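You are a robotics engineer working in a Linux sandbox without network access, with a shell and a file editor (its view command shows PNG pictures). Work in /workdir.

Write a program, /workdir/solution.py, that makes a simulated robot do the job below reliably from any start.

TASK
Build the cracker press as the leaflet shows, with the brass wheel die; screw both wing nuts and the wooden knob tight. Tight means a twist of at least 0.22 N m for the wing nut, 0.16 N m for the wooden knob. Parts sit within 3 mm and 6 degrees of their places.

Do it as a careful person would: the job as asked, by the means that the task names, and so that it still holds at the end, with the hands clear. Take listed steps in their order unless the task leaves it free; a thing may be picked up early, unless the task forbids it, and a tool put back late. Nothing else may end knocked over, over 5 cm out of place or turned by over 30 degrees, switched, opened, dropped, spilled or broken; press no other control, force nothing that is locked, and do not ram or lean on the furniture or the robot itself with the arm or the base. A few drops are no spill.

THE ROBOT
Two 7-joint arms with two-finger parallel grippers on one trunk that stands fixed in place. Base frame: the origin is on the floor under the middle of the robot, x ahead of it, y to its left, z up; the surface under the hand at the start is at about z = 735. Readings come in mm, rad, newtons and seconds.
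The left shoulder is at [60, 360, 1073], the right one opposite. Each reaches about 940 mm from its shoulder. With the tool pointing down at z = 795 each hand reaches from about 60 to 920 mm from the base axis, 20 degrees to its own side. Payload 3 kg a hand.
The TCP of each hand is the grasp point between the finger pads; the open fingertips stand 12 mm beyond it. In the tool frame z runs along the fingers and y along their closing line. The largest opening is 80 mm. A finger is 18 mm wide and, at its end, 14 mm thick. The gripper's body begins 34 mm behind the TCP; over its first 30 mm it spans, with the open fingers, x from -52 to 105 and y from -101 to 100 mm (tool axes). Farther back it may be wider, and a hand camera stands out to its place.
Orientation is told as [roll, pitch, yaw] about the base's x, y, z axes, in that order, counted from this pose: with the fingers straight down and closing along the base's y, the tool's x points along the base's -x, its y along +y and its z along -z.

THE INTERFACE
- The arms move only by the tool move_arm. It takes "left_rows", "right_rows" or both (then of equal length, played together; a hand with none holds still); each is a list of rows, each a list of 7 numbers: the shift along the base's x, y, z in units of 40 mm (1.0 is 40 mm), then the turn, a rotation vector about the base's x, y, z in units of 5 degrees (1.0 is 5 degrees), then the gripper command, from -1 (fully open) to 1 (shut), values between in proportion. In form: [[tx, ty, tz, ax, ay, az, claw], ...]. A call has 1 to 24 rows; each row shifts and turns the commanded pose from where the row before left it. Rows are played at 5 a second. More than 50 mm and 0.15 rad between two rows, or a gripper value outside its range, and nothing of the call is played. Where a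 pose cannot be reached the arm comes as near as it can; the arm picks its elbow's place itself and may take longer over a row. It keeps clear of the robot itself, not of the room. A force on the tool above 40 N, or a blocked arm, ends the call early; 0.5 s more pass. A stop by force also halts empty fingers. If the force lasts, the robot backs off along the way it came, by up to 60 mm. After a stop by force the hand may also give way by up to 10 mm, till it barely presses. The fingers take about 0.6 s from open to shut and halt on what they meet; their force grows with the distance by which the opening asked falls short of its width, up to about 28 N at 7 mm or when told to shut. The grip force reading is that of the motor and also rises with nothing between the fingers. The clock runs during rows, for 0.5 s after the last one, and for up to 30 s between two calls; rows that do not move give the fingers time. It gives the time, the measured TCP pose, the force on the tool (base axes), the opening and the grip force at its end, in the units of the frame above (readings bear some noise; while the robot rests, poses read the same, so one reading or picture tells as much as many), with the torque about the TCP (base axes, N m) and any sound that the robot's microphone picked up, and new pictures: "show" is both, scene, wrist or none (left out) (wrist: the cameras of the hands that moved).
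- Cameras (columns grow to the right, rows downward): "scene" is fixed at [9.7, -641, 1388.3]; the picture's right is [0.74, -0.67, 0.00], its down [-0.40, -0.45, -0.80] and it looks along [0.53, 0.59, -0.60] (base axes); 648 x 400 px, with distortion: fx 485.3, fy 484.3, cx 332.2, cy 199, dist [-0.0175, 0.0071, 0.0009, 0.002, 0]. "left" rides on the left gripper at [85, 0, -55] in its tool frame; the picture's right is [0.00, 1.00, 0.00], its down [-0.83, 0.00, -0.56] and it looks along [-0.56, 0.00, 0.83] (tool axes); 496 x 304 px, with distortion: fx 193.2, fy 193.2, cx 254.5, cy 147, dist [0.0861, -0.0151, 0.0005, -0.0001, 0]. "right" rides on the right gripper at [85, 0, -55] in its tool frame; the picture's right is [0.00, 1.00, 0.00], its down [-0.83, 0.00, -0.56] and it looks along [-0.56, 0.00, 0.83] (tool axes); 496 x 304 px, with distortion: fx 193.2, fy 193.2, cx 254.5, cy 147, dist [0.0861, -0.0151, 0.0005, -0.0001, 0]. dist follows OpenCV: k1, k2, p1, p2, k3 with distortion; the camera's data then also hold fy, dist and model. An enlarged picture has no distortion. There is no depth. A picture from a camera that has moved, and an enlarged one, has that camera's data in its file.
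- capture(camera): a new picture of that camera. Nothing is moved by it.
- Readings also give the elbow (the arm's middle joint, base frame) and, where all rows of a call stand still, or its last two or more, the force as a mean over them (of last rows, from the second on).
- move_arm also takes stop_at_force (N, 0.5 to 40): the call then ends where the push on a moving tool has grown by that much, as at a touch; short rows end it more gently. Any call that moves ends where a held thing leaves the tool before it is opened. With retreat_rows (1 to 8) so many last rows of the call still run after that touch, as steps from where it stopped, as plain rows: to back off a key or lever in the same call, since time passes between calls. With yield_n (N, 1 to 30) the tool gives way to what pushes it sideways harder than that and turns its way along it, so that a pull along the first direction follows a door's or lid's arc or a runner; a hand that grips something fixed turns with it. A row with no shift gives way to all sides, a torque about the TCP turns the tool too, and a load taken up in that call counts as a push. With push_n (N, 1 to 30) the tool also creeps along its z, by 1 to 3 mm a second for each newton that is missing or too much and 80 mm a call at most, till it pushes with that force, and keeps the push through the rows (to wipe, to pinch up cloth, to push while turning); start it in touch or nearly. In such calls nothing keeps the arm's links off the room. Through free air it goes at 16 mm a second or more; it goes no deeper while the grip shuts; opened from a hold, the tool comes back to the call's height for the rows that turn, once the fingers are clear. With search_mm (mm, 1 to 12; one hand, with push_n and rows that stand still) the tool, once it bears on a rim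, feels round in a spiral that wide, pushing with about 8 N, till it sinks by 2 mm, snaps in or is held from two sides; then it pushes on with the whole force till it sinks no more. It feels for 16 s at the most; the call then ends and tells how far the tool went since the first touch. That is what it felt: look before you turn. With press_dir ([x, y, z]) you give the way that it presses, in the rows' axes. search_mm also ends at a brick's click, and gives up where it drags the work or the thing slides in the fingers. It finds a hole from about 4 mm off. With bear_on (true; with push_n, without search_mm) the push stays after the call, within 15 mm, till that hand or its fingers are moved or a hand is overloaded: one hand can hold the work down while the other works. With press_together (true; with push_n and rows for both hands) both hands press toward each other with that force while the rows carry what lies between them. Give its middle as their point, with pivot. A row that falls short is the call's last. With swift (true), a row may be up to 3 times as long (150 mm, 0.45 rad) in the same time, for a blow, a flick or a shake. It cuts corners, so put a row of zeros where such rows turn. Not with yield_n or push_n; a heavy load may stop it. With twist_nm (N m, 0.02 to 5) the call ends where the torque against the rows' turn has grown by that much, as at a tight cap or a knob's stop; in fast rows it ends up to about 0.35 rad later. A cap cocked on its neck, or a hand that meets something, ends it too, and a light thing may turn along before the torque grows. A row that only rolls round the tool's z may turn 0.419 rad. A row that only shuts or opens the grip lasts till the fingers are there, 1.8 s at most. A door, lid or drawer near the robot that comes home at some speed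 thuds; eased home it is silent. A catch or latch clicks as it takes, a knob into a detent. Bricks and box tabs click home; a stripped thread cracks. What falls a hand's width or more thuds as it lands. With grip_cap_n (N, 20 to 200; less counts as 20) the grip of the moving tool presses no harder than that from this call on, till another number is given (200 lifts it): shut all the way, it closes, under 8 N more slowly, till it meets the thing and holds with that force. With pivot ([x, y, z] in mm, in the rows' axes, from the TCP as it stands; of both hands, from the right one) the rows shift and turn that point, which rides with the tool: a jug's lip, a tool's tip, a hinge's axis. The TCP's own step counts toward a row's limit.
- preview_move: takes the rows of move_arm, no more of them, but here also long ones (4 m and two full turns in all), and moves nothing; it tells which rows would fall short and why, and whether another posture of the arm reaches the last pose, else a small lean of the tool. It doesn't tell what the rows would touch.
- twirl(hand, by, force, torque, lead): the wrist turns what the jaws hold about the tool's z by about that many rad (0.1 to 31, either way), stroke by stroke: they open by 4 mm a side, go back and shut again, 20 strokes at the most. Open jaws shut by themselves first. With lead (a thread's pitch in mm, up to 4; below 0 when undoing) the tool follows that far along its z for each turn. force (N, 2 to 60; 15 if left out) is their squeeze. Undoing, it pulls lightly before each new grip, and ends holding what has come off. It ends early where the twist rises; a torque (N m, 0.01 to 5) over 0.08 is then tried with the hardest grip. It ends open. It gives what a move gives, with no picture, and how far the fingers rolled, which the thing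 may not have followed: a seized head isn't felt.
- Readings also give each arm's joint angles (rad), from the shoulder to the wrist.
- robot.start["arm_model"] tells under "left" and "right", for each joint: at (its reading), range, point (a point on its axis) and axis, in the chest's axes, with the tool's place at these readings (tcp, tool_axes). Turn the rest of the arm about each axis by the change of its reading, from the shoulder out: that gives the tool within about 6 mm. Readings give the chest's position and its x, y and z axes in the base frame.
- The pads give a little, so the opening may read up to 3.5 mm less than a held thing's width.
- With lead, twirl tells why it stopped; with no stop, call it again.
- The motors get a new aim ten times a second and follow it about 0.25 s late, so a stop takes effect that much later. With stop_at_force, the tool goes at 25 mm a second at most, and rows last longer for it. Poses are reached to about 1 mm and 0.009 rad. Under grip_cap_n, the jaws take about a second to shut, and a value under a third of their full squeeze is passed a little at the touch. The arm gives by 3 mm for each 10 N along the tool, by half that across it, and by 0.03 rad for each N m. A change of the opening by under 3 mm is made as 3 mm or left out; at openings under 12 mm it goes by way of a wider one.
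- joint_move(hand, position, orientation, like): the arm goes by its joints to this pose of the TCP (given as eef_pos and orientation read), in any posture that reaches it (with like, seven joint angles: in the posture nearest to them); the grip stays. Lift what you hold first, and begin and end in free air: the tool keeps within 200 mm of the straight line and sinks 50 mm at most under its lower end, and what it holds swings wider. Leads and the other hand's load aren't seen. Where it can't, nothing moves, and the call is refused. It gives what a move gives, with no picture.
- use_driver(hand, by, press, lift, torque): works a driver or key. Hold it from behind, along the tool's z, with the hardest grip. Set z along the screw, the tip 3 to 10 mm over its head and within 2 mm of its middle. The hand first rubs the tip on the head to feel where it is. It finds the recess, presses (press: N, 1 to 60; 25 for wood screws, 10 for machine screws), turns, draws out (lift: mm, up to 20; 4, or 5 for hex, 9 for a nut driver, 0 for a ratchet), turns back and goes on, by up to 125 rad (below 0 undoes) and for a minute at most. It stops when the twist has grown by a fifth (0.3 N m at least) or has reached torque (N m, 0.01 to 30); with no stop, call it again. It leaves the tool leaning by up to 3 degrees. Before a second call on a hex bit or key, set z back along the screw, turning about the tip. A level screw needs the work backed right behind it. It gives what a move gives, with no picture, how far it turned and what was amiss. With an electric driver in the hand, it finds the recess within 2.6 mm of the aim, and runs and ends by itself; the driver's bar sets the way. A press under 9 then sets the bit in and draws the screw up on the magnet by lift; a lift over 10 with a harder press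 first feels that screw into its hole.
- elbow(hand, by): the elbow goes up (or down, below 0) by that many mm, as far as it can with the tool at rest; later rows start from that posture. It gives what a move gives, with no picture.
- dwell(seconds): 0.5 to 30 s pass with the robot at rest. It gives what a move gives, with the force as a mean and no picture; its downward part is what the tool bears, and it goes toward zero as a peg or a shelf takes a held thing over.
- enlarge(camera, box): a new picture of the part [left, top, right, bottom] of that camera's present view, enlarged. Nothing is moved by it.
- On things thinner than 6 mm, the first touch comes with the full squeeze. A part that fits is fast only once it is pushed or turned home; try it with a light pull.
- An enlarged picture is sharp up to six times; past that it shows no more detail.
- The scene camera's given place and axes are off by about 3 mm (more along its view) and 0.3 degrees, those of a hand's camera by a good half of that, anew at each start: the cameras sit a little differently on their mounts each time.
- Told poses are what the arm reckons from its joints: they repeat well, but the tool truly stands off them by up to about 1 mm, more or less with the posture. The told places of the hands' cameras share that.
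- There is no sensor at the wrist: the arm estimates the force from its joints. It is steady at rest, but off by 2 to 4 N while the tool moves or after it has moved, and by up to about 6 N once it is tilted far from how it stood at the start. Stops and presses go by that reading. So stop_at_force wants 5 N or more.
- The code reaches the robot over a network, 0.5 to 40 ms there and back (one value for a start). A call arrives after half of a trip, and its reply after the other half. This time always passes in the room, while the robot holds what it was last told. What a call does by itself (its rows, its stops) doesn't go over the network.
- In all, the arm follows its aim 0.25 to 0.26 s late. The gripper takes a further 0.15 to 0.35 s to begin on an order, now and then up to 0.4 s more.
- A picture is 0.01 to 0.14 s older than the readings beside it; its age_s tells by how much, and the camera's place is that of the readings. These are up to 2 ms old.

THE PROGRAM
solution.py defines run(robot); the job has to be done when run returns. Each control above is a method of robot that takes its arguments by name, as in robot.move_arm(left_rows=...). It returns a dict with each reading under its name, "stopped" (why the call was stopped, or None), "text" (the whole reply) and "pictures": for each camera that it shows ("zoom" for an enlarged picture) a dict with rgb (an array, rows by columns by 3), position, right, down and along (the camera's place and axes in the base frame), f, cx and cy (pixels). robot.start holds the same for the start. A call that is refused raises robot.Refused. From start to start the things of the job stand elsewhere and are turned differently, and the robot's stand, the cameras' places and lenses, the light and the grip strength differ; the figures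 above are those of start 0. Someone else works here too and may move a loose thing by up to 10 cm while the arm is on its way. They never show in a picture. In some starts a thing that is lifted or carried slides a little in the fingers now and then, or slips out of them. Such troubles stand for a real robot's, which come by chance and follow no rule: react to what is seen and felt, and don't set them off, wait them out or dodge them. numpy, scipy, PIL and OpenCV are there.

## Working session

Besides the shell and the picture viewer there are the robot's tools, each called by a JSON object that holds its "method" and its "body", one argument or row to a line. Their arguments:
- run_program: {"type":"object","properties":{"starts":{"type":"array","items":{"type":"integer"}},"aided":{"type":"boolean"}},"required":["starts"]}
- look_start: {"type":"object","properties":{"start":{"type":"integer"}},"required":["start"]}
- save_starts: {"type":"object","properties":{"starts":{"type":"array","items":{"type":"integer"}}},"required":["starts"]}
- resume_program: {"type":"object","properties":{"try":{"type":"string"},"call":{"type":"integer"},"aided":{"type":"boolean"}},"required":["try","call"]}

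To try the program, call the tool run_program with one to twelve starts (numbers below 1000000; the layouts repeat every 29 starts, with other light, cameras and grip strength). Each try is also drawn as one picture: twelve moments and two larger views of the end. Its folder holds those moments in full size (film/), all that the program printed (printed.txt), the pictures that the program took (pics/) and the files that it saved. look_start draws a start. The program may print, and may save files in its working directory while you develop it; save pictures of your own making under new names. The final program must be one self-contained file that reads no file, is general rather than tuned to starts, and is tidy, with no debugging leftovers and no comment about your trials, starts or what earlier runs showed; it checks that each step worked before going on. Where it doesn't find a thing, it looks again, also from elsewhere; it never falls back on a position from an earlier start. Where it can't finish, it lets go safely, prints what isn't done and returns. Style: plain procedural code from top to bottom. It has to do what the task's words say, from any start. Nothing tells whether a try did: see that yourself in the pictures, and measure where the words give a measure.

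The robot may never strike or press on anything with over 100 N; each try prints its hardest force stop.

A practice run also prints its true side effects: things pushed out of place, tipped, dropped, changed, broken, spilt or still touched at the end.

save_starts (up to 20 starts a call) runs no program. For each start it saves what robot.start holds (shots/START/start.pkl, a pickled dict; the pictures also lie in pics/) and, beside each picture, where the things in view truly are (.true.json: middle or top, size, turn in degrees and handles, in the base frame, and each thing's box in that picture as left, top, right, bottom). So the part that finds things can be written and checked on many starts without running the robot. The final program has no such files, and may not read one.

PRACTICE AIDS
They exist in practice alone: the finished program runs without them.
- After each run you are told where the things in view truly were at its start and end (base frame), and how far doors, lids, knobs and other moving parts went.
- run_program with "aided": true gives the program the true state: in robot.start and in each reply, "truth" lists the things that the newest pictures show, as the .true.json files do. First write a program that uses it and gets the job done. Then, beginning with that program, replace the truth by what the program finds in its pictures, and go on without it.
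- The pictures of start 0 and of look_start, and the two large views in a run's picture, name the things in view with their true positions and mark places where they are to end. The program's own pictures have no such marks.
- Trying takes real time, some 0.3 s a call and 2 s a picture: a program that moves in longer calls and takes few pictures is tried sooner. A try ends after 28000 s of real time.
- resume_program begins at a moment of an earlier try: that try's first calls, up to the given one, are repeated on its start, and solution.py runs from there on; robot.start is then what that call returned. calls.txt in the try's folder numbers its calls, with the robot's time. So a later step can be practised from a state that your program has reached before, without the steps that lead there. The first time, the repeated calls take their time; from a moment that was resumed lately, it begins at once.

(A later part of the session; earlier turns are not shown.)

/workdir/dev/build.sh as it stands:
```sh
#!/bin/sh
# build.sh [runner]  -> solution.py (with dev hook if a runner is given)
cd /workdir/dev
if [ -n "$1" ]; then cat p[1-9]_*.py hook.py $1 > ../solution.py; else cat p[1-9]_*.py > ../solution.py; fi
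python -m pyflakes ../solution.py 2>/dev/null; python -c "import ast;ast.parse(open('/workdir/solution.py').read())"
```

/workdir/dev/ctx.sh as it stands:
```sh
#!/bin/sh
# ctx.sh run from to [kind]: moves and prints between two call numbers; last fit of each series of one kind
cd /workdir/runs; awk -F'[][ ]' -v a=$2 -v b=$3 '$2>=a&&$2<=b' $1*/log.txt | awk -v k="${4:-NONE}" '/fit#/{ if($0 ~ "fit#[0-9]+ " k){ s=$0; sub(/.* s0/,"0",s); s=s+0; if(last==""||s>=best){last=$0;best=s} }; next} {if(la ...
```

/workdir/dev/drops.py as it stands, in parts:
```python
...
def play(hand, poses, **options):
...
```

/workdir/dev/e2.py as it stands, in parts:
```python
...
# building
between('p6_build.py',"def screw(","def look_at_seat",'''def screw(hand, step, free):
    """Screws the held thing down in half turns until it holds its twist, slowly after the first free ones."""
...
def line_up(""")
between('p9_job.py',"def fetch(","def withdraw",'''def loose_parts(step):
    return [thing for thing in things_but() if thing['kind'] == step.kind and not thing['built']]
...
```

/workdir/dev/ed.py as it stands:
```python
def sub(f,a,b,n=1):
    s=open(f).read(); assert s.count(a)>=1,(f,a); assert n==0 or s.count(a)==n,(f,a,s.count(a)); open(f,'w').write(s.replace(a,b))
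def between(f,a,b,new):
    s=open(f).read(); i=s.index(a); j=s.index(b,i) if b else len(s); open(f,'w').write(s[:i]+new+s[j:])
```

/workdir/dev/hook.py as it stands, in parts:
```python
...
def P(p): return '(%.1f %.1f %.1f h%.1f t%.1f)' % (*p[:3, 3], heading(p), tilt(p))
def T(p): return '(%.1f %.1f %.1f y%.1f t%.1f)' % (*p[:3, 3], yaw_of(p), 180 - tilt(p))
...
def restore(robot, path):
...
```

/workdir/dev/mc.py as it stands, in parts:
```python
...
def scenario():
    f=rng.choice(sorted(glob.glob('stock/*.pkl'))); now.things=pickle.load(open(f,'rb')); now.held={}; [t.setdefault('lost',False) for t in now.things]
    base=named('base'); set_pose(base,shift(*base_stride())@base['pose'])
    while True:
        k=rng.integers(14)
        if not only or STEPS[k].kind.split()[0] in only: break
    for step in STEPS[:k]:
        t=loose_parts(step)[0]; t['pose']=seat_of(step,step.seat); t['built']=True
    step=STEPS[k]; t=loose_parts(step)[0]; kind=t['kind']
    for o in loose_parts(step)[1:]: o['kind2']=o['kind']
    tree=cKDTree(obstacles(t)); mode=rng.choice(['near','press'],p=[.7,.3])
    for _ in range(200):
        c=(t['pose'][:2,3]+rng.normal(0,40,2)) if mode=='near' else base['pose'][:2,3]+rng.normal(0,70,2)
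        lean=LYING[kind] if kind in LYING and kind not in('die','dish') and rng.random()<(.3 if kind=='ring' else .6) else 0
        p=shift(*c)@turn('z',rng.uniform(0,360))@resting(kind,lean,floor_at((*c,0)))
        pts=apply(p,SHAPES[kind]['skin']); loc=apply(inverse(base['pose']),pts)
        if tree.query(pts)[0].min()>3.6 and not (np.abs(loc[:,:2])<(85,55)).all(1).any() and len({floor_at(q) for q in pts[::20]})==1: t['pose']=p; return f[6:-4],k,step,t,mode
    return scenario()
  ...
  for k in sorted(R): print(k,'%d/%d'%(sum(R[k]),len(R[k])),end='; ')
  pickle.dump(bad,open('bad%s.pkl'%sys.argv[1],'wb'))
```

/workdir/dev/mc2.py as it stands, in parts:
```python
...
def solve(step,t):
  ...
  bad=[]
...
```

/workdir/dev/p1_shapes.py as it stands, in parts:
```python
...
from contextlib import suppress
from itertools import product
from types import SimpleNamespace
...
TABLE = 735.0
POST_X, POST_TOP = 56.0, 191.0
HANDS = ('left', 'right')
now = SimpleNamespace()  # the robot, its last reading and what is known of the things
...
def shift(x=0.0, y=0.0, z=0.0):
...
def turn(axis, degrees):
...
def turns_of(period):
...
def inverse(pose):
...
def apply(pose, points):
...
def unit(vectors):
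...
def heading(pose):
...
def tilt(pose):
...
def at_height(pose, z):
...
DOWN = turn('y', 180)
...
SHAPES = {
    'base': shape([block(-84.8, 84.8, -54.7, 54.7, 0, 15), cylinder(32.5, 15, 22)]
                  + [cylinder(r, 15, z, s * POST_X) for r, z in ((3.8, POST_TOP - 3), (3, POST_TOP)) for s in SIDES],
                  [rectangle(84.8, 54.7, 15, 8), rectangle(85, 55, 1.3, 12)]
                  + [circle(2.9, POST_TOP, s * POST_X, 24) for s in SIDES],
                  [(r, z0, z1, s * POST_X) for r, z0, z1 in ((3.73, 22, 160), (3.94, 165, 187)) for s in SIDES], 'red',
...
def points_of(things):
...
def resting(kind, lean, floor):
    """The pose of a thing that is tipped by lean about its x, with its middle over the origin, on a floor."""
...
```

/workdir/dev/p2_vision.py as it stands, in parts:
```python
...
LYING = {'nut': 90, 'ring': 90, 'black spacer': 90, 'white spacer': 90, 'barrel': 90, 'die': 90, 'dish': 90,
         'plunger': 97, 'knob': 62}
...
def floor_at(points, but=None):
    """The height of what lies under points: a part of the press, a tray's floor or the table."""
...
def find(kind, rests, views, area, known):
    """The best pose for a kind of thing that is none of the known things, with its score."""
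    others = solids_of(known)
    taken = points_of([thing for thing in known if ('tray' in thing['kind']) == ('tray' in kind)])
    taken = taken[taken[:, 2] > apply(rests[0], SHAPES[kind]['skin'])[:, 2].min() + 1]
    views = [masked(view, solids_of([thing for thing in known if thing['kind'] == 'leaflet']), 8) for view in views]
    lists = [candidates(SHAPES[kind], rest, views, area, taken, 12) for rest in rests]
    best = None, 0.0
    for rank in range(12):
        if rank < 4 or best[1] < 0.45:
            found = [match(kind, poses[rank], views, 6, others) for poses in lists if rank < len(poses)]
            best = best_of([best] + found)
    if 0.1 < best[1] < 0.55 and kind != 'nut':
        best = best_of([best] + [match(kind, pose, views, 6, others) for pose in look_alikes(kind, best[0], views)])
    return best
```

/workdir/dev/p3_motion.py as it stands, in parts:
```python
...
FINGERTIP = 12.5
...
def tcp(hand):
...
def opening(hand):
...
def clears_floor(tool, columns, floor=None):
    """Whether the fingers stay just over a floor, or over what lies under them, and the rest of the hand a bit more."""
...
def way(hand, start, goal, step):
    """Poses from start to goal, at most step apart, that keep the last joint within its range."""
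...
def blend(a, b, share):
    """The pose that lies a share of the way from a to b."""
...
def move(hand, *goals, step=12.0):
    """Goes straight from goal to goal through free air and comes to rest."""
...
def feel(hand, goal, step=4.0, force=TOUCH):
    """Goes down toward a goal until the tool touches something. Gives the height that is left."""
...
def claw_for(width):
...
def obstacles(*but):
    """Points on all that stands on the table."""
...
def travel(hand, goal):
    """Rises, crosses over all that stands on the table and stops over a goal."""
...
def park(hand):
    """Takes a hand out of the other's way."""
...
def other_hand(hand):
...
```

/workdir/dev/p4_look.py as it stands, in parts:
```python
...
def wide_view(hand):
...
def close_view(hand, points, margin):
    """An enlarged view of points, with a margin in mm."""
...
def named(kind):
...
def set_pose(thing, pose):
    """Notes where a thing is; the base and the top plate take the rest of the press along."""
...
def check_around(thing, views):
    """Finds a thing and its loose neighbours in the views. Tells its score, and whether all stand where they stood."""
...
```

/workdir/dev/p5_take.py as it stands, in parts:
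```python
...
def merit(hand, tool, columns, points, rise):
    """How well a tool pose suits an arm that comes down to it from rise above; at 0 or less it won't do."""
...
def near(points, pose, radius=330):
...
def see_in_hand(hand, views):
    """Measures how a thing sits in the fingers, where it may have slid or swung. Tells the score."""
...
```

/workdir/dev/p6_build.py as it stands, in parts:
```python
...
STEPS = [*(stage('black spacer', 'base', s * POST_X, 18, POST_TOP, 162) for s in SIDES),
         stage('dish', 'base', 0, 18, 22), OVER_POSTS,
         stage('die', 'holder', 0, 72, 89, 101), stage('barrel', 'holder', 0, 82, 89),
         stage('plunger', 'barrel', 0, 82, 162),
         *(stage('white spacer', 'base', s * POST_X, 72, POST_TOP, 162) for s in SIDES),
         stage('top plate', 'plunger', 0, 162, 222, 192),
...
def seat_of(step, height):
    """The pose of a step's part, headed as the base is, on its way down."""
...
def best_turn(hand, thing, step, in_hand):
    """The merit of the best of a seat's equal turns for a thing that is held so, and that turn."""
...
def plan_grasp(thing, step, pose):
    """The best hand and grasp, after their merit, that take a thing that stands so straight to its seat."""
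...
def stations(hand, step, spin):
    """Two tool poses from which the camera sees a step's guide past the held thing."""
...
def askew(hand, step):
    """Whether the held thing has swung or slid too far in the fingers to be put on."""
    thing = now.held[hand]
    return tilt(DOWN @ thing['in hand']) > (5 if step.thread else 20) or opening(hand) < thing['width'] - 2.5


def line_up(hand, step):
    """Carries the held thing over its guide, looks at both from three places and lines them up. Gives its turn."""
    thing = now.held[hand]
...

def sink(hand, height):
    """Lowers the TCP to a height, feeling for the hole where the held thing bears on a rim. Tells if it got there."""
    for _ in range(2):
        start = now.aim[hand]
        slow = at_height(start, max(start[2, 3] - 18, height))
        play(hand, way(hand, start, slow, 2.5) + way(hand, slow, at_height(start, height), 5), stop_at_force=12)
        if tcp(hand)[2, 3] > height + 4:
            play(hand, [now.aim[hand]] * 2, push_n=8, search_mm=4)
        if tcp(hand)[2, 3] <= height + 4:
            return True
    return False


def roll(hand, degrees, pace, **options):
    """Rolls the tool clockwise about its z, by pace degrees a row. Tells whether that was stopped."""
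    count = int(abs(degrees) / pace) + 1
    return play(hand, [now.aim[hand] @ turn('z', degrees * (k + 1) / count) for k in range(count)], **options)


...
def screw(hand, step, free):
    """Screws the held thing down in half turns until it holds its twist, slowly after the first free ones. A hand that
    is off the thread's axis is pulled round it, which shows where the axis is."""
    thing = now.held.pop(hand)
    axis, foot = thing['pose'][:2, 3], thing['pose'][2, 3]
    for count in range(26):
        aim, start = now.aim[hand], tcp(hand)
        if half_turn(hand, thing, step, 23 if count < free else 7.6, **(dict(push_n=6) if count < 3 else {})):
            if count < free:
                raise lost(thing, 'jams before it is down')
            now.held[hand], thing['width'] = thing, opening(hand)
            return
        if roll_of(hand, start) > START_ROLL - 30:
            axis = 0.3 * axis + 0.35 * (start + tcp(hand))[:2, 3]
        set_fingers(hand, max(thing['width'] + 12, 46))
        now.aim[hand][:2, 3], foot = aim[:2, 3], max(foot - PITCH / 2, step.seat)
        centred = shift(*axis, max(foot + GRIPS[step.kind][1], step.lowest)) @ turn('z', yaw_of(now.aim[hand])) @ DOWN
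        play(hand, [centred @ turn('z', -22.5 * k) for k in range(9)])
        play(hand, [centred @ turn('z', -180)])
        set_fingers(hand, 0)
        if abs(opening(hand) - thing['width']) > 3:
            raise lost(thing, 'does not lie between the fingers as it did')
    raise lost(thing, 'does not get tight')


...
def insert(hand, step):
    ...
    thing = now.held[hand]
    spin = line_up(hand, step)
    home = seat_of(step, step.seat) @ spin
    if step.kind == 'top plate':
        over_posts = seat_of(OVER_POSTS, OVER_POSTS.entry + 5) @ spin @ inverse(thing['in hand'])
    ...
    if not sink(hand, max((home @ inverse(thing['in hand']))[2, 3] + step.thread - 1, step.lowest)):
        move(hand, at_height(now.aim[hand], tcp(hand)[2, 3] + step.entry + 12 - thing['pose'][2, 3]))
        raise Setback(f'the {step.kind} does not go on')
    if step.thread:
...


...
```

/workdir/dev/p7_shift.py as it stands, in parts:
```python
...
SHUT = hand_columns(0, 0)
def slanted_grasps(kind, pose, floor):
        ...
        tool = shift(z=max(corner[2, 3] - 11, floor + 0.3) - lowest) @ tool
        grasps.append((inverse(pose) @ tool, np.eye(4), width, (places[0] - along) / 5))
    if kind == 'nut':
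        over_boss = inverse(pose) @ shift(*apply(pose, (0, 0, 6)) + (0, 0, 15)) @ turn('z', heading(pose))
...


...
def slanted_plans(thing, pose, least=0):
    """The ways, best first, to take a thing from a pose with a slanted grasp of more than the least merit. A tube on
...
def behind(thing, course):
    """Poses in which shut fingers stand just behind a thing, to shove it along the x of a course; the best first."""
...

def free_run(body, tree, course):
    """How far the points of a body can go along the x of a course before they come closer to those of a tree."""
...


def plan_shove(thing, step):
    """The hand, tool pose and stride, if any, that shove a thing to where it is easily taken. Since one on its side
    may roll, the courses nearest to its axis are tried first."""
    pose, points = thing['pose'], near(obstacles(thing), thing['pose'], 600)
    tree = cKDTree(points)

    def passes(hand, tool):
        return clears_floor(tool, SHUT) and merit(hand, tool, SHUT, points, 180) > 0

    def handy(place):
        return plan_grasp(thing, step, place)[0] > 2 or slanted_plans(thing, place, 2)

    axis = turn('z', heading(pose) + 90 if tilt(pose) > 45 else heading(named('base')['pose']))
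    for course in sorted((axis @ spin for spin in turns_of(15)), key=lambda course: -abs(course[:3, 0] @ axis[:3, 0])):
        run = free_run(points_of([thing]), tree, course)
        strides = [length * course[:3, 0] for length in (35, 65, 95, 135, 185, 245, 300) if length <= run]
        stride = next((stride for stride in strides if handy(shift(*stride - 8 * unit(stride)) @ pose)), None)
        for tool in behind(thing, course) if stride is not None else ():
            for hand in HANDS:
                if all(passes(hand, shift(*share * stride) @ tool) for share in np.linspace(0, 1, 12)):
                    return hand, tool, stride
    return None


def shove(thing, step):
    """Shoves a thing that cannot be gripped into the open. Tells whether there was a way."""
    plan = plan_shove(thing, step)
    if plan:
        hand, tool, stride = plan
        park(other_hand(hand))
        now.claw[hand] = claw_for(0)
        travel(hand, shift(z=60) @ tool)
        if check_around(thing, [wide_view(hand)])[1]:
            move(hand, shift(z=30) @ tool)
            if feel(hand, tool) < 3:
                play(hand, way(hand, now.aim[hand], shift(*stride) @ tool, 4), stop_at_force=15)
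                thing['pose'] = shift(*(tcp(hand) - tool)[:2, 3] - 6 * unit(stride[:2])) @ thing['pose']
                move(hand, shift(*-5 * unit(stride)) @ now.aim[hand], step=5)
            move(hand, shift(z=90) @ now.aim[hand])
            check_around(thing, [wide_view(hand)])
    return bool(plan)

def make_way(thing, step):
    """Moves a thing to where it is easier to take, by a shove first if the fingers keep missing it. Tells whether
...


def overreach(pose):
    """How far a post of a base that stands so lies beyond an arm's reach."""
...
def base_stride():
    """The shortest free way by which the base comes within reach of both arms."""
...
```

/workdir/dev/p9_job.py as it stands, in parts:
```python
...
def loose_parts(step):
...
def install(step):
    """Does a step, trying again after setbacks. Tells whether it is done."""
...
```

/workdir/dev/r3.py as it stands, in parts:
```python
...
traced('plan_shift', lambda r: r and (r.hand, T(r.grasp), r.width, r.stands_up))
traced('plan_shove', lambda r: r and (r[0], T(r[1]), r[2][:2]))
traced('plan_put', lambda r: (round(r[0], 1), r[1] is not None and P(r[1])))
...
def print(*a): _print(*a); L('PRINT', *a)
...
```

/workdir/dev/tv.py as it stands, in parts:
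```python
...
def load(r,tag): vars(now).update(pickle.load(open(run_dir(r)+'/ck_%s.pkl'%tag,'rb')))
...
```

```bash
cd /workdir/dev; cp p[1-9]_*.py bak/; cat > e.py <<'E'
from ed import *
sub('p7_shift.py', """        grasps.append((inverse(pose) @ tool, np.eye(4), width, (places[0] - along) / 5))
""", """        if kind != 'nut' or tool[:3, 2] @ pose[:3, 2] < 0.05:
            grasps.append((inverse(pose) @ tool, np.eye(4), width, (places[0] - along) / 5))
""")
sub('p7_shift.py', """def free_run(""", '''def atop(thing):
    """Poses in which shut fingers stand on the top plate, to drag it; the best first."""
    pose = thing['pose']
    flat = thing['kind'] == 'top plate' and tilt(pose) < 25
    for lean, x, yaw in product((0, -15, 15, -30, 30), (0, -30, 30), range(0, 360, 30)) if flat else ():
        tip = shift(*apply(pose, (x, 0, 12 + abs(lean) / 6))) @ turn('z', heading(pose) + yaw)
        yield tip @ DOWN @ turn('y', lean) @ shift(z=-FINGERTIP)


def free_run(''')
between('p7_shift.py', 'def plan_shove(', 'def make_way(', '''def plan_shove(thing, step):
    """The hand, tool pose and stride, if any, that shove or drag a thing to where it is easily taken, and whether it
    is dragged. Since one on its side may roll, the courses nearest to its axis are tried first."""
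    pose, points = thing['pose'], near(obstacles(thing), thing['pose'], 600)
    tree = cKDTree(points)

    def passes(hand, tool):
        return clears_floor(tool, SHUT) and merit(hand, tool, SHUT, points, 180) > 0

    def handy(place):
        return plan_grasp(thing, step, place)[0] > 2 or slanted_plans(thing, place, 2)

    drags = [(hand, tool, True) for tool in atop(thing) for hand in HANDS if passes(hand, shift(z=-4) @ tool)]
    axis = turn('z', heading(pose) + 90 if tilt(pose) > 45 else heading(named('base')['pose']))
    for course in sorted((axis @ spin for spin in turns_of(15)), key=lambda course: -abs(course[:3, 0] @ axis[:3, 0])):
        run = free_run(points_of([thing]), tree, course)
        strides = [length * course[:3, 0] for length in (35, 50, 70, 95, 135, 185, 245, 300) if length <= run]
        stride = next((stride for stride in strides if handy(shift(*stride - 8 * unit(stride)) @ pose)), None)
        if stride is not None:
            shoves = ((hand, tool, False) for tool in behind(thing, course) for hand in HANDS)
            for hand, tool, dragged in chained(drags, shoves):
                if all(passes(hand, shift(*share * stride) @ tool) for share in np.linspace(0, 1, 12)):
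                    return hand, tool, stride, dragged
    return None


def shove(thing, step):
    """Shoves or drags a thing that cannot be gripped into the open. Tells whether there was a way."""
    plan = plan_shove(thing, step)
    if plan:
        hand, tool, stride, dragged = plan
        park(other_hand(hand))
        now.claw[hand] = claw_for(0)
        travel(hand, shift(z=60) @ tool)
        if check_around(thing, [wide_view(hand)])[1]:
            move(hand, shift(z=30) @ tool)
            if feel(hand, tool) < 3 + 5 * dragged:
                options = dict(push_n=10, press_dir=[0, 0, -1]) if dragged else dict(stop_at_force=15)
                start = now.aim[hand]
                play(hand, [start] * 8 * dragged + way(hand, start, shift(*stride) @ start, 4), **options)
                thing['pose'] = shift(*(tcp(hand) - tool)[:2, 3] - 6 * unit(stride[:2])) @ thing['pose']
                move(hand, shift(*-5 * unit(stride) * (not dragged)) @ shift(z=8 * dragged) @ now.aim[hand], step=5)
            move(hand, shift(z=90) @ now.aim[hand])
            check_around(thing, [wide_view(hand)])
    return bool(plan)


''')
sub('p1_shapes.py', 'from itertools import product', 'from itertools import chain as chained, product')
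sub('hook.py', "(r[0], T(r[1]), r[2][:2]))", "(r[0], T(r[1]), r[2][:2], r[3]))")
E
python e.py; cat > dbg1.py <<'E'
from mc2 import *
for run in ('034_start34','034_start39','032_start48'):
    load(run,'fail'); t=named('top plate'); t['lost']=False
    c=time.process_time(); p=plan_shove(t,STEPS[9]); print(run, p and (p[0],T(p[1]),p[2],p[3]), time.process_time()-c)
    print(solve(STEPS[9],t))
E
timeout 550 python dbg1.py; ./ctx.sh 034_start39 236 262 "top plate" 130
```

```text
034_start34 ('left', '(535.3 172.7 764.1 y-59.0 t0.0)', array([-59.51, -36.86,   0.  ]), True) 1.9830531829999998
(True, ['shove [-60. -37.] lean0 2s', 0])
034_start39 ('left', '(558.6 55.2 763.1 y-47.9 t0.0)', array([-51.81, -47.07,   0.  ]), True) 2.2395042970000008
(True, ['shove [-52. -47.] lean0 2s', 0])
032_start48 None 5.665635413
(False, ['none 6s'])
[236 356s]    mv l 4 (727.6 263.0 792.7 y-27.5 t4.0) w51.9 q7 -20 {25}  
[237 361s]    mv l 22 (567.3 56.2 993.8 y-137.7 t0.3) w34.4 q7 -103  STOP the held thing left the tool; the commanded pose is now 
[237 361s] PRINT top plate: the top plate slipped out of the fingers
[238 362s]    mv l 1 (567.4 56.1 993.8 y-137.6 t0.3) w46.4 q7 -103   
[239 364s]    mv l 6 (567.0 56.4 1033.7 y-137.6 t0.3) w46.4 q7 -103   
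[240 366s]    mv l 7 (578.4 94.5 1020.0 y-106.1 t14.9) w80.0 q7 -64   
[242 370s]    mv l 13 (533.7 76.8 1019.9 y-31.0 t15.3) w80.0 q7 2   
[244 373s]    mv l 13 (538.4 28.2 1020.2 y44.1 t14.9) w80.0 q7 68   
[245 373s] fit#393 top plate [96, 97, 98] (624.5 -6.2 897.0 h41.9 t0.0) moved [ 1.   0.2 -0. ] s0.14 err [ 65.5 -63.2 157. ] yaw -
[245 373s] look_at_seat -> ('(624.5 -6.2 897.0 h41.9 t0.0)', (0.0)) cpu 0.1
[245 373s] find top plate (558.5 56.3 738.9 h42.3 t4.1) s0.78
[245 373s] find top plate (558.6 56.2 738.6 h42.3 t3.8) s0.79
[245 373s] find top plate (581.6 29.0 802.7 h40.1 t7.0) s0.22
[245 373s] fit#395 top plate [96, 97, 98] (623.3 -7.2 909.0 h42.4 t0.0) moved [-0.8 -0.5 -0. ] s0.15 err [ 64.3 -64.2 169. ] yaw -
[245 373s] find_anyhow -> ('(558.6 56.2 738.6 h42.3 t3.8)', (0.7902498733389395)) cpu 8.7
[245 373s] plan_shift -> None cpu 0.1
[245 373s] plan_shove -> None cpu 12.2
[245 373s] PRINT top plate: the top plate cannot be taken
[246 399s]    mv l 23 (570.1 96.1 1020.1 y-106.4 t14.8) w80.0 q7 -64   
[248 402s]    mv l 13 (525.1 77.2 1019.9 y-31.3 t14.8) w80.0 q7 2   
[250 405s]    mv l 12 (530.1 29.2 1020.6 y43.7 t15.1) w80.0 q7 68   
[251 405s] fit#404 top plate [99, 100, 101] (622.3 -5.8 897.0 h42.5 t0.0) moved [-1.2  0.5  0. ] s0.12 err [ 63.3 -62.8 157. ] yaw
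[251 405s] look_at_seat -> ('(622.3 -5.8 897.0 h42.5 t0.0)', (0.0)) cpu 0.1
[251 405s] find top plate (559.1 56.2 738.9 h42.3 t4.0) s0.81
[251 405s] find top plate (559.0 56.3 739.2 h42.3 t4.2) s0.80
[251 405s] find top plate (577.2 27.5 804.4 h43.9 t4.5) s0.20
[251 405s] fit#412 top plate [99, 100, 101] (623.5 -7.4 945.1 h42.3 t0.0) moved [-0.7 -0.8  0.1] s0.16 err [ 64.5 -64.4 205.1] yaw
[251 405s] find_anyhow -> ('(559.1 56.2 738.9 h42.3 t4.0)', (0.8087563378041482)) cpu 7.6
[251 405s] plan_shift -> None cpu 0.1
[251 405s] plan_shove -> None cpu 11.6
[251 405s] PRINT top plate: the top plate cannot be taken
[252 430s]    mv l 23 (569.8 94.0 1019.4 y-106.4 t15.0) w80.0 q7 -64   
[254 433s]    mv l 13 (524.9 76.3 1020.1 y-31.1 t15.3) w80.0 q7 3   
[256 436s]    mv l 12 (530.4 28.8 1020.1 y43.8 t15.2) w80.0 q7 68   
[257 436s] fit#415 top plate [102, 103, 104] (622.1 -5.8 897.0 h42.3 t0.0) moved [-1.5  0.6 -0. ] s0.13 err [ 63.1 -62.8 157. ] ya
[257 436s] look_at_seat -> ('(622.1 -5.8 897.0 h42.3 t0.0)', (0.0)) cpu 0.1
[257 436s] find top plate (559.0 56.3 738.7 h42.2 t3.6) s0.79
[257 436s] find top plate (559.5 55.7 737.8 h42.2 t2.5) s0.78
[257 436s] find top plate (579.8 30.4 805.8 h42.6 t3.4) s0.22
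[257 436s] fit#423 top plate [102, 103, 104] (623.6 -7.4 945.1 h42.1 t0.0) moved [-0.7 -0.8  0.1] s0.15 err [ 64.6 -64.4 205.1] ya
[257 436s] find_anyhow -> ('(559.0 56.3 738.7 h42.2 t3.6)', (0.785278860468239)) cpu 7.4
[257 436s] plan_shift -> None cpu 0.1
[257 436s] plan_shove -> None cpu 10.1
[257 436s] PRINT top plate: the top plate cannot be taken
[258 458s]    mv l 23 (569.4 93.5 1019.9 y-106.5 t15.0) w80.0 q7 -64   
[260 462s]    mv l 13 (524.6 76.2 1020.2 y-31.2 t15.0) w80.0 q7 3   
[262 465s]    mv l 12 (529.6 28.0 1020.2 y43.7 t15.1) w80.0 q7 68   Traceback (most recent call last):
  File "/workdir/dev/e.py", line 65, in <module>
    sub('hook.py', "(r[0], T(r[1]), r[2][:2]))", "(r[0], T(r[1]), r[2][:2], r[3]))")
    ~~~^^^^^^^^^^^^^^^^^^^^^^^^^^^^^^^^^^^^^^^^^^^^^^^^^^^^^^^^^^^^^^^^^^^^^^^^^^^^^
  File "/workdir/dev/ed.py", line 2, in sub
    s=open(f).read(); assert s.count(a)>=1,(f,a); assert n==0 or s.count(a)==n,(f,a,s.count(a)); open(f,'w').write(s.replace(a,b))
                             ^^^^^^^^^^^^^
AssertionError: ('hook.py', '(r[0], T(r[1]), r[2][:2]))')
```

```bash
cd /workdir/dev; grep -n "plan_shove" hook.py; sed -i "s/T(r\[1\]), r\[2\]\[:2\].*/T(r[1]), r[2][:2], r[3]))/" hook.py; grep -n "plan_shove" hook.py
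cat > mc3.py <<'E'
"""drops along the true carry paths"""
from mc2 import *
import collections
rng=np.random.default_rng(int(sys.argv[1])); N=int(sys.argv[2]); only=sys.argv[3:]
def scenario():
    f=rng.choice(sorted(glob.glob('stock/*.pkl'))); now.things=pickle.load(open(f,'rb')); now.held={}
    for t in now.things: t.setdefault('lost',False); t.setdefault('misses',0)
    base=named('base')
    if overreach(base['pose'])>0: set_pose(base,shift(*base_stride())@base['pose'])
    while True:
        k=rng.integers(14)
        if not only or STEPS[k].kind.split()[0] in only: break
    for step in STEPS[:k]:
        t=loose_parts(step)[0]; t['pose']=seat_of(step,step.seat); t['built']=True
    step=STEPS[k]; t=loose_parts(step)[0]; kind=t['kind']
    for _ in range(3):
        _,hand,grasp=plan_grasp(t,step,t['pose'])
        if hand: break
        if not solve(step,t)[0]: return scenario()
    if not hand: return scenario()
    t['in hand']=inverse(grasp); now.held={hand:t}
    spin=best_turn(hand,t,step,t['in hand'])[1]; st=[s@t['in hand'] for s in stations(hand,step,spin)]; now.held={}
    path=[t['pose']]+st+[seat_of(step,900)@spin]
    tree=cKDTree(obstacles(t)); low=obstacles(t); low=low[low[:,2]<TABLE+30]; ltree=cKDTree(low[:,:2])
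    for _ in range(200):
        u=rng.choice([rng.uniform(0,1),rng.uniform(0.8,1.3),rng.uniform(1,3)]); i=int(u); a=blend(path[i],path[i+1],u-i)
        flat=kind in('top plate','holder','die')
        c=a[:2,3]+rng.normal(0,12 if flat else 35,2)
        lean=LYING[kind] if kind in LYING and kind not in('die','dish') and rng.random()<(.3 if kind=='ring' else .7) else 0
        yaw=heading(a)+rng.normal(0,8) if flat else rng.uniform(0,360)
        p=shift(*c)@turn('z',yaw)@resting(kind,lean,floor_at((*c,TABLE)))
        pts=apply(p,SHAPES[kind]['skin']); loc=apply(inverse(base['pose']),pts)
        if (np.abs(loc[:,:2])<(86,56)).all(1).any(): continue
        if flat:
            d,j=ltree.query(pts[:,:2],k=6); h=low[j[d<3],2].max(initial=0)
            if h>p[2,3]: p=at_height(p,h+1.5)
            if tree.query(apply(p,SHAPES[kind]['skin']))[0].min()>1.4: t['pose']=p; return f[6:-4],k,step,t,round(u,1)
        elif tree.query(pts)[0].min()>3.6 and len({float(floor_at(q)) for q in pts[::20]})==1: t['pose']=p; return f[6:-4],k,step,t,round(u,1)
    return scenario()
R=collections.defaultdict(list); bad=[]
for n in range(N):
    s,k,step,t,mode=scenario(); st=copy.deepcopy(now.things); idx=[o is t for o in now.things].index(True); lying=tilt(t['pose'])>45; p0=t['pose']
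    ok,log=solve(step,t); R[step.kind,lying].append(ok)
    print(n,s,step.kind,P(p0),'rel',(inverse(named('base')['pose'])@p0)[:2,3].round(),'u',mode,ok,log,flush=True)
    if not ok: bad.append((s,k,idx,st,mode,log)); pickle.dump(bad,open('bad%s.pkl'%sys.argv[1],'wb'))
for k in sorted(R): print(k,'%d/%d'%(sum(R[k]),len(R[k])),end='; ')
E
(nohup python mc3.py 11 80 top > o0.txt 2>&1 &)
cat > r2.py <<'E'
def run(robot):
    restore(robot, '/workdir/runs/034_start39/ck_fail.pkl')
    for t in now.things: t['vain'] = 0; t['misses'] = 0
    t = named('top plate'); t['lost'] = False
    print(install(STEPS[9]))
E
./build.sh r2.py; sleep 45; cat o0.txt
```

```text
0 10 top plate (701.2 240.2 750.4 h121.4 t0.0) rel [226. 128.] u 0.1 True []
1 6 top plate (690.5 180.8 760.4 h-14.4 t0.0) rel [241. -32.] u 0.3 True []
2 3 top plate (773.4 295.2 750.3 h107.0 t0.0) rel [128. 306.] u 0.1 True []
3 2 top plate (628.4 -160.8 735.0 h-164.2 t0.0) rel [ -8. 124.] u 0.2 True [0]
4 18 top plate (833.9 232.0 747.0 h30.5 t0.0) rel [239. 184.] u 0.0 True []
5 12 top plate (746.9 322.5 760.4 h95.1 t0.0) rel [  71. -285.] u 0.1 True []
6 16 top plate (605.6 176.9 760.4 h147.4 t0.0) rel [ -84. -194.] u 0.3 True []
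7 10 top plate (560.6 55.4 751.5 h38.2 t0.0) rel [-3. 88.] u 1.0 True ['shove [-26. -24.] lean0 2s', 0]
8 12 top plate (709.0 196.7 746.9 h113.0 t0.0) rel [  44. -156.] u 0.4 True []
9 10 top plate (676.1 219.2 760.4 h136.3 t0.0) rel [194. 130.] u 0.2 True []
10 7 top plate (759.7 -149.0 735.0 h61.7 t0.0) rel [   9. -114.] u 2.2 True ['shove [-36. -60.] lean15 2s', 0]
11 19 top plate (533.3 13.9 735.0 h113.2 t0.0) rel [ -5. 100.] u 1.0 True ['shove [-36.  88.] lean0 2s', 0]
12 7 top plate (552.2 -36.2 751.6 h98.9 t0.0) rel [ -1. 121.] u 0.6 True []
13 3 top plate (744.5 180.8 760.3 h128.5 t0.0) rel [ 93. 193.] u 0.3 True []
14 10 top plate (673.6 196.6 760.4 h122.8 t0.0) rel [176. 115.] u 0.3 True []
15 10 top plate (677.2 203.8 760.4 h105.3 t0.0) rel [184. 118.] u 0.3 True []
16 0 top plate (504.5 41.4 747.0 h43.3 t0.0) rel [ 12. 118.] u 0.9 True [0]
17 12 top plate (722.4 292.9 760.4 h95.8 t0.0) rel [  78. -247.] u 0.2 True []
18 0 top plate (522.6 15.5 747.0 h21.4 t0.0) rel [19. 87.] u 1.0 True ['shove [-65. -26.] lean0 3s', 0]
19 0 top plate (524.7 55.0 747.0 h32.2 t0.0) rel [ 36. 123.] u 0.9 True [0]
20 0 top plate (550.6 59.4 760.5 h37.8 t0.0) rel [ 61. 117.] u 0.7 True []
21 5 top plate (619.3 257.0 760.4 h52.0 t0.0) rel [112. 118.] u 0.6 True []
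22 12 top plate (784.7 331.5 760.4 h79.6 t0.0) rel [  42. -311.] u 0.0 True []
23 7 top plate (554.9 11.0 746.9 h137.8 t0.0) rel [ 41. 144.] u 0.1 True []
24 17 top plate (630.3 201.3 760.5 h114.4 t0.0) rel [174. 132.] u 0.4 True []
25 1 top plate (664.9 188.6 750.3 h17.1 t0.0) rel [275. 128.] u 0.1 True []
26 2 top plate (623.6 -148.4 751.6 h-162.8 t0.0) rel [ -1. 113.] u 0.5 True [0]
27 6 top plate (647.7 144.6 760.4 h-37.5 t0.0) rel [194.  -1.] u 0.4 True []
28 9 top plate (578.2 189.5 760.4 h70.2 t0.0) rel [  61. -143.] u 0.5 True []
29 5 top plate (679.5 341.1 750.4 h61.2 t0.0) rel [208. 157.] u 0.0 True []
30 10 top plate (686.4 188.7 760.4 h122.4 t0.0) rel [180. 100.] u 0.4 True []
31 14 top plate (709.1 134.2 760.3 h146.6 t0.0) rel [ -30. -160.] u 0.4 True []
32 17 top plate (604.4 161.3 760.5 h106.6 t0.0) rel [130. 115.] u 0.6 True []
33 2 top plate (646.1 -174.0 735.0 h-162.5 t0.0) rel [-28. 133.] u 0.2 True []
34 18 top plate (779.5 192.0 760.5 h17.4 t0.0) rel [179. 152.] u 0.2 True []
```

{"method": "resume_program", "body": {
  "try": "034_start39",
  "call": 245,
  "aided": true
}}

```text
start 39: the program ran to its end; ended at 456 s after 49 calls; force stops 0; side effects: none; picture: runs/036_start39/film.png
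truly, at the start (base frame, mm): press base middle [623.0, -6.0, 830.0], turned -137.0 degrees; steel drip dish middle [520.0, 165.0, 750.0], turned -90.0 degrees; short black spacer middle [479.0, 230.0, 764.0], turned -131.0 degrees; long white spacer middle [650.0, 155.0, 786.0], turned -90.0 degrees; short black spacer middle [756.0, 139.0, 758.0], turned 64.0 degrees; long white spacer middle [710.0, 155.0, 786.0], turned -90.0 degrees; die holder middle [585.0, 275.0, 761.0], turned -90.0 degrees; red top plate middle [727.0, 263.0, 752.0], turned -27.0 degrees; brass wheel die middle [555.0, -288.0, 752.0], turned -73.0 degrees; press barrel middle [642.0, -178.0, 781.0], turned 171.0 degrees; plunger middle [648.0, -335.0, 811.0], turned 44.0 degrees; blue stop ring middle [536.0, -404.0, 748.0], turned 164.0 degrees; wing nut middle [457.0, -236.0, 751.0], turned -73.0 degrees; wing nut middle [465.0, -287.0, 749.0], turned -17.0 degrees; wooden knob middle [587.0, -360.0, 761.0], turned -73.0 degrees; press parts tray middle [605.0, 240.0, 747.0], turned -90.0 degrees
truly, at the end (base frame, mm): press base middle [623.0, -6.0, 830.0], turned -137.0 degrees; steel drip dish middle [624.0, -7.0, 762.0], turned -67.0 degrees; short black spacer middle [582.0, -44.0, 776.0], turned -153.0 degrees; long white spacer middle [582.0, -45.0, 852.0], turned -107.0 degrees; short black spacer middle [664.0, 32.0, 776.0], turned 37.0 degrees; long white spacer middle [664.0, 31.0, 852.0], turned -122.0 degrees; die holder middle [623.0, -7.0, 811.0], turned -137.0 degrees; red top plate middle [623.0, -6.0, 903.0], turned -137.0 degrees; press barrel middle [624.0, -7.0, 857.0], turned -175.0 degrees; plunger middle [624.0, -6.0, 887.0], turned 43.0 degrees; blue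 stop ring middle [536.0, -404.0, 748.0], turned 164.0 degrees; wing nut middle [457.0, -236.0, 751.0], turned -73.0 degrees; wing nut middle [463.0, -286.0, 749.0], turned -17.0 degrees; wooden knob middle [587.0, -360.0, 761.0], turned -73.0 degrees; cracker press leaflet middle [891.0, -74.0, 868.0], turned -87.0 degrees; steel ribbon die middle [532.0, -214.0, 752.0], turned -73.0 degrees
True
```

```bash
cd /workdir/dev; ./ctx.sh 036_start39 0 26 "top plate" 170; grep -c . o0.txt; grep False o0.txt; tail -1 o0.txt
```

```text
[1 380s]    mv l 15 (559.0 55.8 930.7 y-48.0 t0.3) w0.0 q7 -12   
[2 380s] fit#0 top plate [1] (558.3 57.0 739.6 h42.4 t4.4) moved [0.3 1.2 1. ] s0.89 err [-0.8 -0.4 -0.4] yaw -138 tilt 5
[3 384s]    mv l 13 (559.5 56.0 792.4 y-47.9 t0.4) w0.0 q7 -8   
[4 386s]    mv l 8 (559.5 55.1 765.5 y-47.9 t0.1) w0.0 q7 -7 {7.0} STOP the force on the tool changed by as much as was asked; the commanded p 
[5 391s]    mv l 24 (515.1 14.0 759.2 y-47.9 t0.3) w0.0 q7 -1 {'push_n': 10, 'press_dir': [0, 0, -1]}  
[6 392s]    mv l 2 (507.4 8.7 759.1 y-47.7 t0.1) w0.0 q7 0 {'push_n': 10, 'press_dir': [0, 0, -1]}  
[7 394s]    mv l 3 (505.6 7.7 764.2 y-48.2 t0.4) w0.0 q7 -0   
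[8 396s]    mv l 9 (505.8 8.0 853.8 y-48.2 t0.4) w0.0 q7 -3   
[9 396s] fit#2 top plate [2] (514.1 15.5 734.9 h41.6 t0.4) moved [ 2.6 -1.5 -5.5] s0.92 err [ 0.2 -0.5 -0.1] yaw -138 tilt 0
[10 401s]    mv l 16 (458.2 430.6 1028.9 y0.1 t0.2) w0.0 q7 -8   
[11 404s]    mv r 14 (488.1 -7.3 913.5 y41.7 t8.2) w65.1 q7 2   
[12 404s] fit#3 top plate [3] (514.8 15.4 734.4 h41.7 t0.1) moved [ 0.4 -0.5 -0.5] s0.88 err [ 0.8 -0.6 -0.6] yaw -138 tilt 0
[13 407s]    mv r 10 (487.7 -7.6 785.1 y41.7 t8.2) w65.1 q7 10   
[14 407s] fit#6 top plate [4] (514.5 15.9 734.7 h41.9 t0.2) moved [ 0.2  0.  -0.1] s0.94 err [ 0.5 -0.1 -0.3] yaw -138 tilt 0
[15 408s]    mv r 3 (488.6 -7.5 765.3 y41.8 t8.0) w65.1 q7 10   
[16 410s]    mv r 3 (488.9 -7.2 752.2 y41.8 t8.1) w65.1 q7 11 {7.0}  
[17 411s]    mv r 1 (488.7 -7.3 752.1 y41.8 t8.1) w51.8 q7 11   
[18 413s]    mv r 4 (488.5 -7.6 781.3 y41.8 t7.9) w51.8 q7 10 {25}  
[19 413s] fit#7 top plate [5] (514.6 15.8 764.0 h41.9 t0.2) moved [-0.6  0.  -0. ] s0.84 err [ 0.6  0.8 -0. ] yaw -138 tilt 0
[20 416s]    mv r 11 (438.2 7.4 918.4 y15.2 t7.8) w51.8 q7 39   
[21 419s]    mv r 13 (438.2 7.4 782.6 y14.7 t8.0) w51.8 q7 53   
[22 421s]    mv r 6 (437.8 7.3 760.6 y14.6 t7.9) w51.8 q7 55 {7.0}  
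[23 422s]    mv r 5 (438.2 7.6 752.0 y14.7 t7.9) w51.8 q7 55 {7.0}  
[24 424s]    mv r 1 (438.2 7.7 751.0 y14.7 t7.9) w63.8 q7 55   
[25 425s]    mv r 6 (438.0 7.6 791.9 y14.8 t7.6) w63.8 q7 51   
[26 427s]    mv r 8 (471.4 15.8 912.7 y14.9 t0.4) w63.8 q7 32   
81
('top plate', np.False_) 80/80; 
('top plate', np.False_) 80/80; 
```

```bash
cd /workdir/dev; cp p[1-9]_*.py bak/; (nohup python mc3.py 12 200 > o0.txt 2>&1 &); (nohup python mc3.py 13 120 nut knob plunger > o1.txt 2>&1 &); ./ctx.sh 030_start0 236 275 "top plate" 150; ./ctx.sh 030_start7 205 250 "plunger" 150 | head -40
```

```text
[236 358s]    mv l 18 (506.2 6.1 994.4 y-157.6 t0.2) w51.8 q7 -111   
[239 360s]    mv l 7 (571.6 -151.3 993.8 y-157.5 t0.2) w51.8 q7 -99   
[242 360s] fit#348 top plate [96, 98] (571.2 -151.3 976.7 h22.5 t0.3) moved [-0.3 -0.1 -0.1] s0.91 err [ 0.2 -0.3 -0.3] yaw -158 tilt 1
[243 364s]    mv l 10 (540.3 -72.2 985.8 y-157.5 t0.2) w51.8 q7 -101   
[245 365s]    mv l 2 (548.5 -69.2 978.4 y-157.6 t0.5) w51.8 q7 -101   
[246 367s]    mv l 11 (548.6 -69.6 974.0 y-157.6 t0.4) w51.8 q7 -101 {12} STOP the force on the tool changed by as much as was asked; the commanded p 
[247 384s]    mv l 2 (548.7 -70.3 973.7 y-157.9 t0.1) w51.8 q7 -101 {'push_n': 8, 'search_mm': 4}  
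[247 384s] 
[248 385s]    mv l 10 (548.9 -70.6 973.7 y-157.8 t0.2) w51.8 q7 -101 {12} STOP the force on the tool changed by as much as was asked; the commanded p 
[249 402s]    mv l 2 (547.1 -70.5 973.7 y-158.6 t0.3) w51.8 q7 -102 {'push_n': 8, 'search_mm': 4}  
[249 402s] 
[250 404s]    mv l 14 (547.2 -70.6 973.8 y-157.8 t0.3) w51.8 q7 -101 {12} STOP the force on the tool changed by as much as was asked; the commanded p 
[251 421s]    mv l 2 (546.5 -70.4 973.6 y-158.8 t0.3) w51.8 q7 -102 {'push_n': 8, 'search_mm': 4}  
[251 421s] 
[252 422s]    mv l 14 (546.7 -70.0 973.7 y-157.8 t0.3) w51.8 q7 -101 {12} STOP the force on the tool changed by as much as was asked; the commanded p 
[253 439s]    mv l 2 (545.9 -69.5 973.7 y-157.3 t0.2) w51.8 q7 -101 {'push_n': 8, 'search_mm': 4}  
[253 439s] 
[254 440s]    mv l 3 (545.8 -68.3 981.4 y-157.8 t0.1) w51.8 q7 -102   
[254 440s] PRINT top plate: the top plate does not go on
[255 442s]    mv l 5 (516.5 9.4 994.6 y-157.9 t0.5) w51.8 q7 -111   
[258 444s]    mv l 7 (580.6 -148.1 994.2 y-157.6 t0.4) w51.8 q7 -99   
[261 444s] fit#372 top plate [102, 104] (580.0 -148.1 977.3 h22.3 t0.8) moved [-0.3 -0.  -0.1] s0.91 err [ 0.1 -0.1 -0.7] yaw -158 tilt 1
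[262 448s]    mv l 10 (540.0 -72.4 986.3 y-157.6 t0.2) w51.8 q7 -102   
[264 449s]    mv l 2 (539.3 -71.8 978.8 y-157.6 t0.2) w51.8 q7 -101   
[265 450s]    mv l 2 (540.5 -72.5 979.2 y-157.6 t0.2) w51.8 q7 -101   
[266 453s]    mv l 11 (540.5 -72.2 948.2 y-157.6 t0.2) w51.8 q7 -100 {12}  
[267 454s]    mv l 2 (539.4 -70.7 948.2 y-157.9 t0.2) w51.8 q7 -100   
[268 456s]    mv l 9 (538.9 -71.5 927.9 y-157.9 t0.2) w51.8 q7 -99 {12}  
[269 457s]    mv l 1 (539.0 -71.6 928.0 y-157.9 t0.2) w63.8 q7 -99   
[270 458s]    mv l 5 (538.6 -71.1 977.5 y-157.9 t0.3) w63.8 q7 -101   
[271 458s] fit#383 top plate [106] (538.5 -71.8 896.8 h21.9 t0.0) moved [-1.   0.6 -0.2] s0.94 err [ 0.5  0.2 -0.2] yaw -158 tilt 0
[271 458s] look_at_seat -> ('(538.5 -71.8 896.8 h21.9 t0.0)', (0.94)) cpu 0.0
[271 458s] ==== checkpoint 9 real 1244
[272 464s]    mv l 24 (459.6 430.6 1029.8 y-0.1 t0.2) w63.8 q7 -17   
[273 467s]    mv r 14 (476.7 -356.8 912.7 y90.1 t0.5) w29.3 q7 -90   
[275 470s]    mv r 9 (475.9 -356.5 799.4 y90.0 t0.2) w29.3 q7 -87   
[205 345s]    mv r 1 (728.9 -340.1 858.1 y36.8 t0.1) w9.8 q7 -34   
[206 346s]    mv r 4 (728.3 -340.0 887.7 y36.8 t0.1) w6.6 q7 -34 {25}  
[207 351s]    mv r 20 (653.6 -89.0 1058.6 y134.3 t0.2) w6.5 q7 -105   
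[210 354s]    mv r 12 (696.0 -84.7 1059.0 y59.8 t0.2) w6.5 q7 -33   
[213 354s] fit#359 plunger [79, 81] (690.3 -94.6 928.1 h60.3 t6.1) moved [-5.1  0.2  3.1] s0.54 err [-1.  -3.2 14.7] yaw 150 tilt 0
[214 357s]    mv r 6 (680.2 -112.2 1038.4 y59.8 t0.2) w6.5 q7 -35   
[216 358s]    mv r 2 (679.7 -112.2 1031.5 y60.3 t0.2) w6.5 q7 -36   
[217 363s]    mv r 22 (681.0 -111.9 963.8 y60.3 t0.5) w6.5 q7 -35 {12} STOP the force on the tool changed by as much as was asked; the commanded p 
[218 380s]    mv r 2 (680.5 -111.8 962.7 y60.8 t0.2) w6.6 q7 -36 {'push_n': 8, 'search_mm': 4}  
[218 380s] 
[219 382s]    mv r 8 (680.2 -111.5 962.8 y60.3 t0.7) w6.6 q7 -35 {12} STOP the force on the tool changed by as much as was asked; the commanded p 
[220 399s]    mv r 2 (680.5 -112.6 962.5 y59.0 t0.4) w6.7 q7 -34 {'push_n': 8, 'search_mm': 4}  
[220 399s] 
[221 401s]    mv r 8 (679.3 -113.3 1033.6 y60.0 t0.2) w6.6 q7 -36   
[221 401s] PRINT plunger: the plunger does not go on
[222 404s]    mv r 14 (653.1 -88.0 1071.6 y134.8 t0.3) w6.6 q7 -105   
[225 408s]    mv r 12 (698.1 -82.0 1072.0 y60.3 t0.3) w6.6 q7 -34   
[228 408s] fit#392 plunger [85, 87] (697.9 -84.6 929.5 h63.0 t0.3) moved [ 1.1 -0.7  1.1] s0.52 err [ 0.6 -0.3  7.5] yaw 165 tilt 2
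[229 411s]    mv r 7 (680.1 -111.5 1040.1 y58.1 t1.5) w6.6 q7 -34   
[231 412s]    mv r 2 (680.6 -110.1 1032.1 y57.5 t1.9) w6.6 q7 -34   
[232 417s]    mv r 22 (681.6 -110.2 966.2 y57.6 t2.0) w6.6 q7 -33 {12} STOP the force on the tool changed by as much as was asked; the commanded p 
[233 434s]    mv r 2 (680.0 -110.7 965.1 y57.3 t1.9) w6.6 q7 -33 {'push_n': 8, 'search_mm': 4}  
[233 434s] 
[234 436s]    mv r 9 (680.1 -111.3 964.9 y57.8 t2.2) w6.6 q7 -33 {12} STOP the force on the tool changed by as much as was asked; the commanded p 
[235 453s]    mv r 2 (681.3 -111.6 963.6 y58.6 t2.3) w6.6 q7 -34 {'push_n': 8, 'search_mm': 4}  
[235 453s] 
[236 455s]    mv r 8 (680.2 -111.9 1036.6 y57.6 t1.8) w6.6 q7 -34   
[236 455s] PRINT plunger: the plunger does not go on
[236 455s] plan_put right -> ((10.8), '(578.3 -67.1 735.0 h105.0 t0.0)') cpu 0.3
[237 458s]    mv r 9 (577.4 -64.6 1029.7 y102.2 t1.6) w6.6 q7 -71   
[238 461s]    mv r 14 (578.0 -64.2 881.6 y102.6 t1.5) w6.6 q7 -68   
[239 462s]    mv r 9 (578.7 -64.0 881.6 y102.6 t1.6) w6.6 q7 -68 {7.0} STOP the force on the tool changed by as much as was asked; the commanded p 
[240 463s]    mv r 1 (577.5 -65.2 881.6 y102.6 t2.0) w18.6 q7 -68   
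[241 465s]    mv r 6 (577.0 -64.0 921.6 y102.6 t2.0) w18.6 q7 -69   
[242 466s]    mv r 3 (578.1 -67.2 925.1 y104.9 t0.5) w22.6 q7 -70   
[243 466s] fit#399 plunger [89] (576.8 -67.1 737.2 h111.7 t0.0) moved [0.4 1.4 2.2] s0.68 err [-0.2 -1.1  2.2] yaw -151 tilt 0
[244 467s]    mv r 3 (576.6 -67.0 913.1 y112.8 t0.2) w22.6 q7 -77   
[245 467s] fit#403 plunger [90] (576.7 -66.8 736.9 h118.4 t0.0) moved [-0.5  0.   1.9] s0.77 err [-0.3 -0.8  1.9] yaw -151 tilt 0
[246 469s]    mv r 3 (575.6 -66.4 893.1 y115.9 t0.2) w22.6 q7 -79   
[247 471s]    mv r 9 (575.8 -66.8 850.6 y116.4 t0.1) w22.6 q7 -78 {7.0}  
```

```bash
cd /workdir/dev; cat > e.py <<'E'
from ed import *
between('p6_build.py', 'def sink(', 'def roll(', '''def sink(hand, height):
    """Lowers the TCP to a height, feeling for the hole where the held thing bears on a rim; not so with the holder on
    the tops of the posts, where it would cock. Tells whether it got there."""
    thing = now.held[hand]
    for _ in range(2):
        start = now.aim[hand]
        slow = at_height(start, max(start[2, 3] - 18, height))
        play(hand, way(hand, start, slow, 2.5) + way(hand, slow, at_height(start, height), 5), stop_at_force=12)
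        if thing['kind'] == 'holder' and thing['pose'][2, 3] > TABLE + POST_TOP - 12:
            return False
        if tcp(hand)[2, 3] > height + 4:
            play(hand, [now.aim[hand]] * 2, push_n=8, search_mm=4)
        if tcp(hand)[2, 3] <= height + 4:
            return True
    return False


''')
sub('p6_build.py', '''    home = seat_of(step, step.seat) @ spin
''', '''    home, above = seat_of(step, step.seat) @ spin, shift(z=20) @ now.aim[hand]
''')
sub('p6_build.py', '''        move(hand, at_height(now.aim[hand], tcp(hand)[2, 3] + step.entry + 12 - thing['pose'][2, 3]))
''', '''        move(hand, above, step=8)
        see_in_hand(hand, [close_view(hand, points_of([thing]), 8)])
''')
sub('p6_build.py', '''    thing = now.held[hand]
    return tilt(DOWN @ thing['in hand']) > (5 if step.thread else 20) or opening(hand) < thing['width'] - 2.5
''', '''    thing = now.held[hand]
    swung = tilt(DOWN @ thing['in hand'])
    if swung > (5 if step.thread else 20) or opening(hand) < thing['width'] - 2.5:
        return True
    return swung > 3 and best_turn(hand, thing, step, thing['in hand'])[0] <= 0
''')
sub('p9_job.py', 'range(9)', 'range(12)')
E
python e.py; sleep 400; grep -c . o0.txt o1.txt; grep " False " o0.txt o1.txt | cut -c1-200
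```

```text
o0.txt:65
o1.txt:36
o0.txt:2 3 nut (766.8 -25.4 743.3 h124.8 t90.0) rel [103. -14.] u 2.8 False ['none 12s']
o0.txt:4 3 nut (768.1 -39.0 735.0 h-84.8 t0.0) rel [104. -27.] u 2.6 False ['none 7s']
o0.txt:9 19 black spacer (658.2 244.4 749.9 h-72.6 t90.0) rel [ 160. -104.] u 0.6 False ['none 44s']
o0.txt:20 6 black spacer (576.7 88.5 743.9 h48.3 t90.0) rel [120.  51.] u 0.5 False ['none 10s']
o1.txt:2 17 nut (659.8 -51.8 743.3 h-150.2 t90.0) rel [ 48. -89.] u 0.9 False ['none 32s']
```

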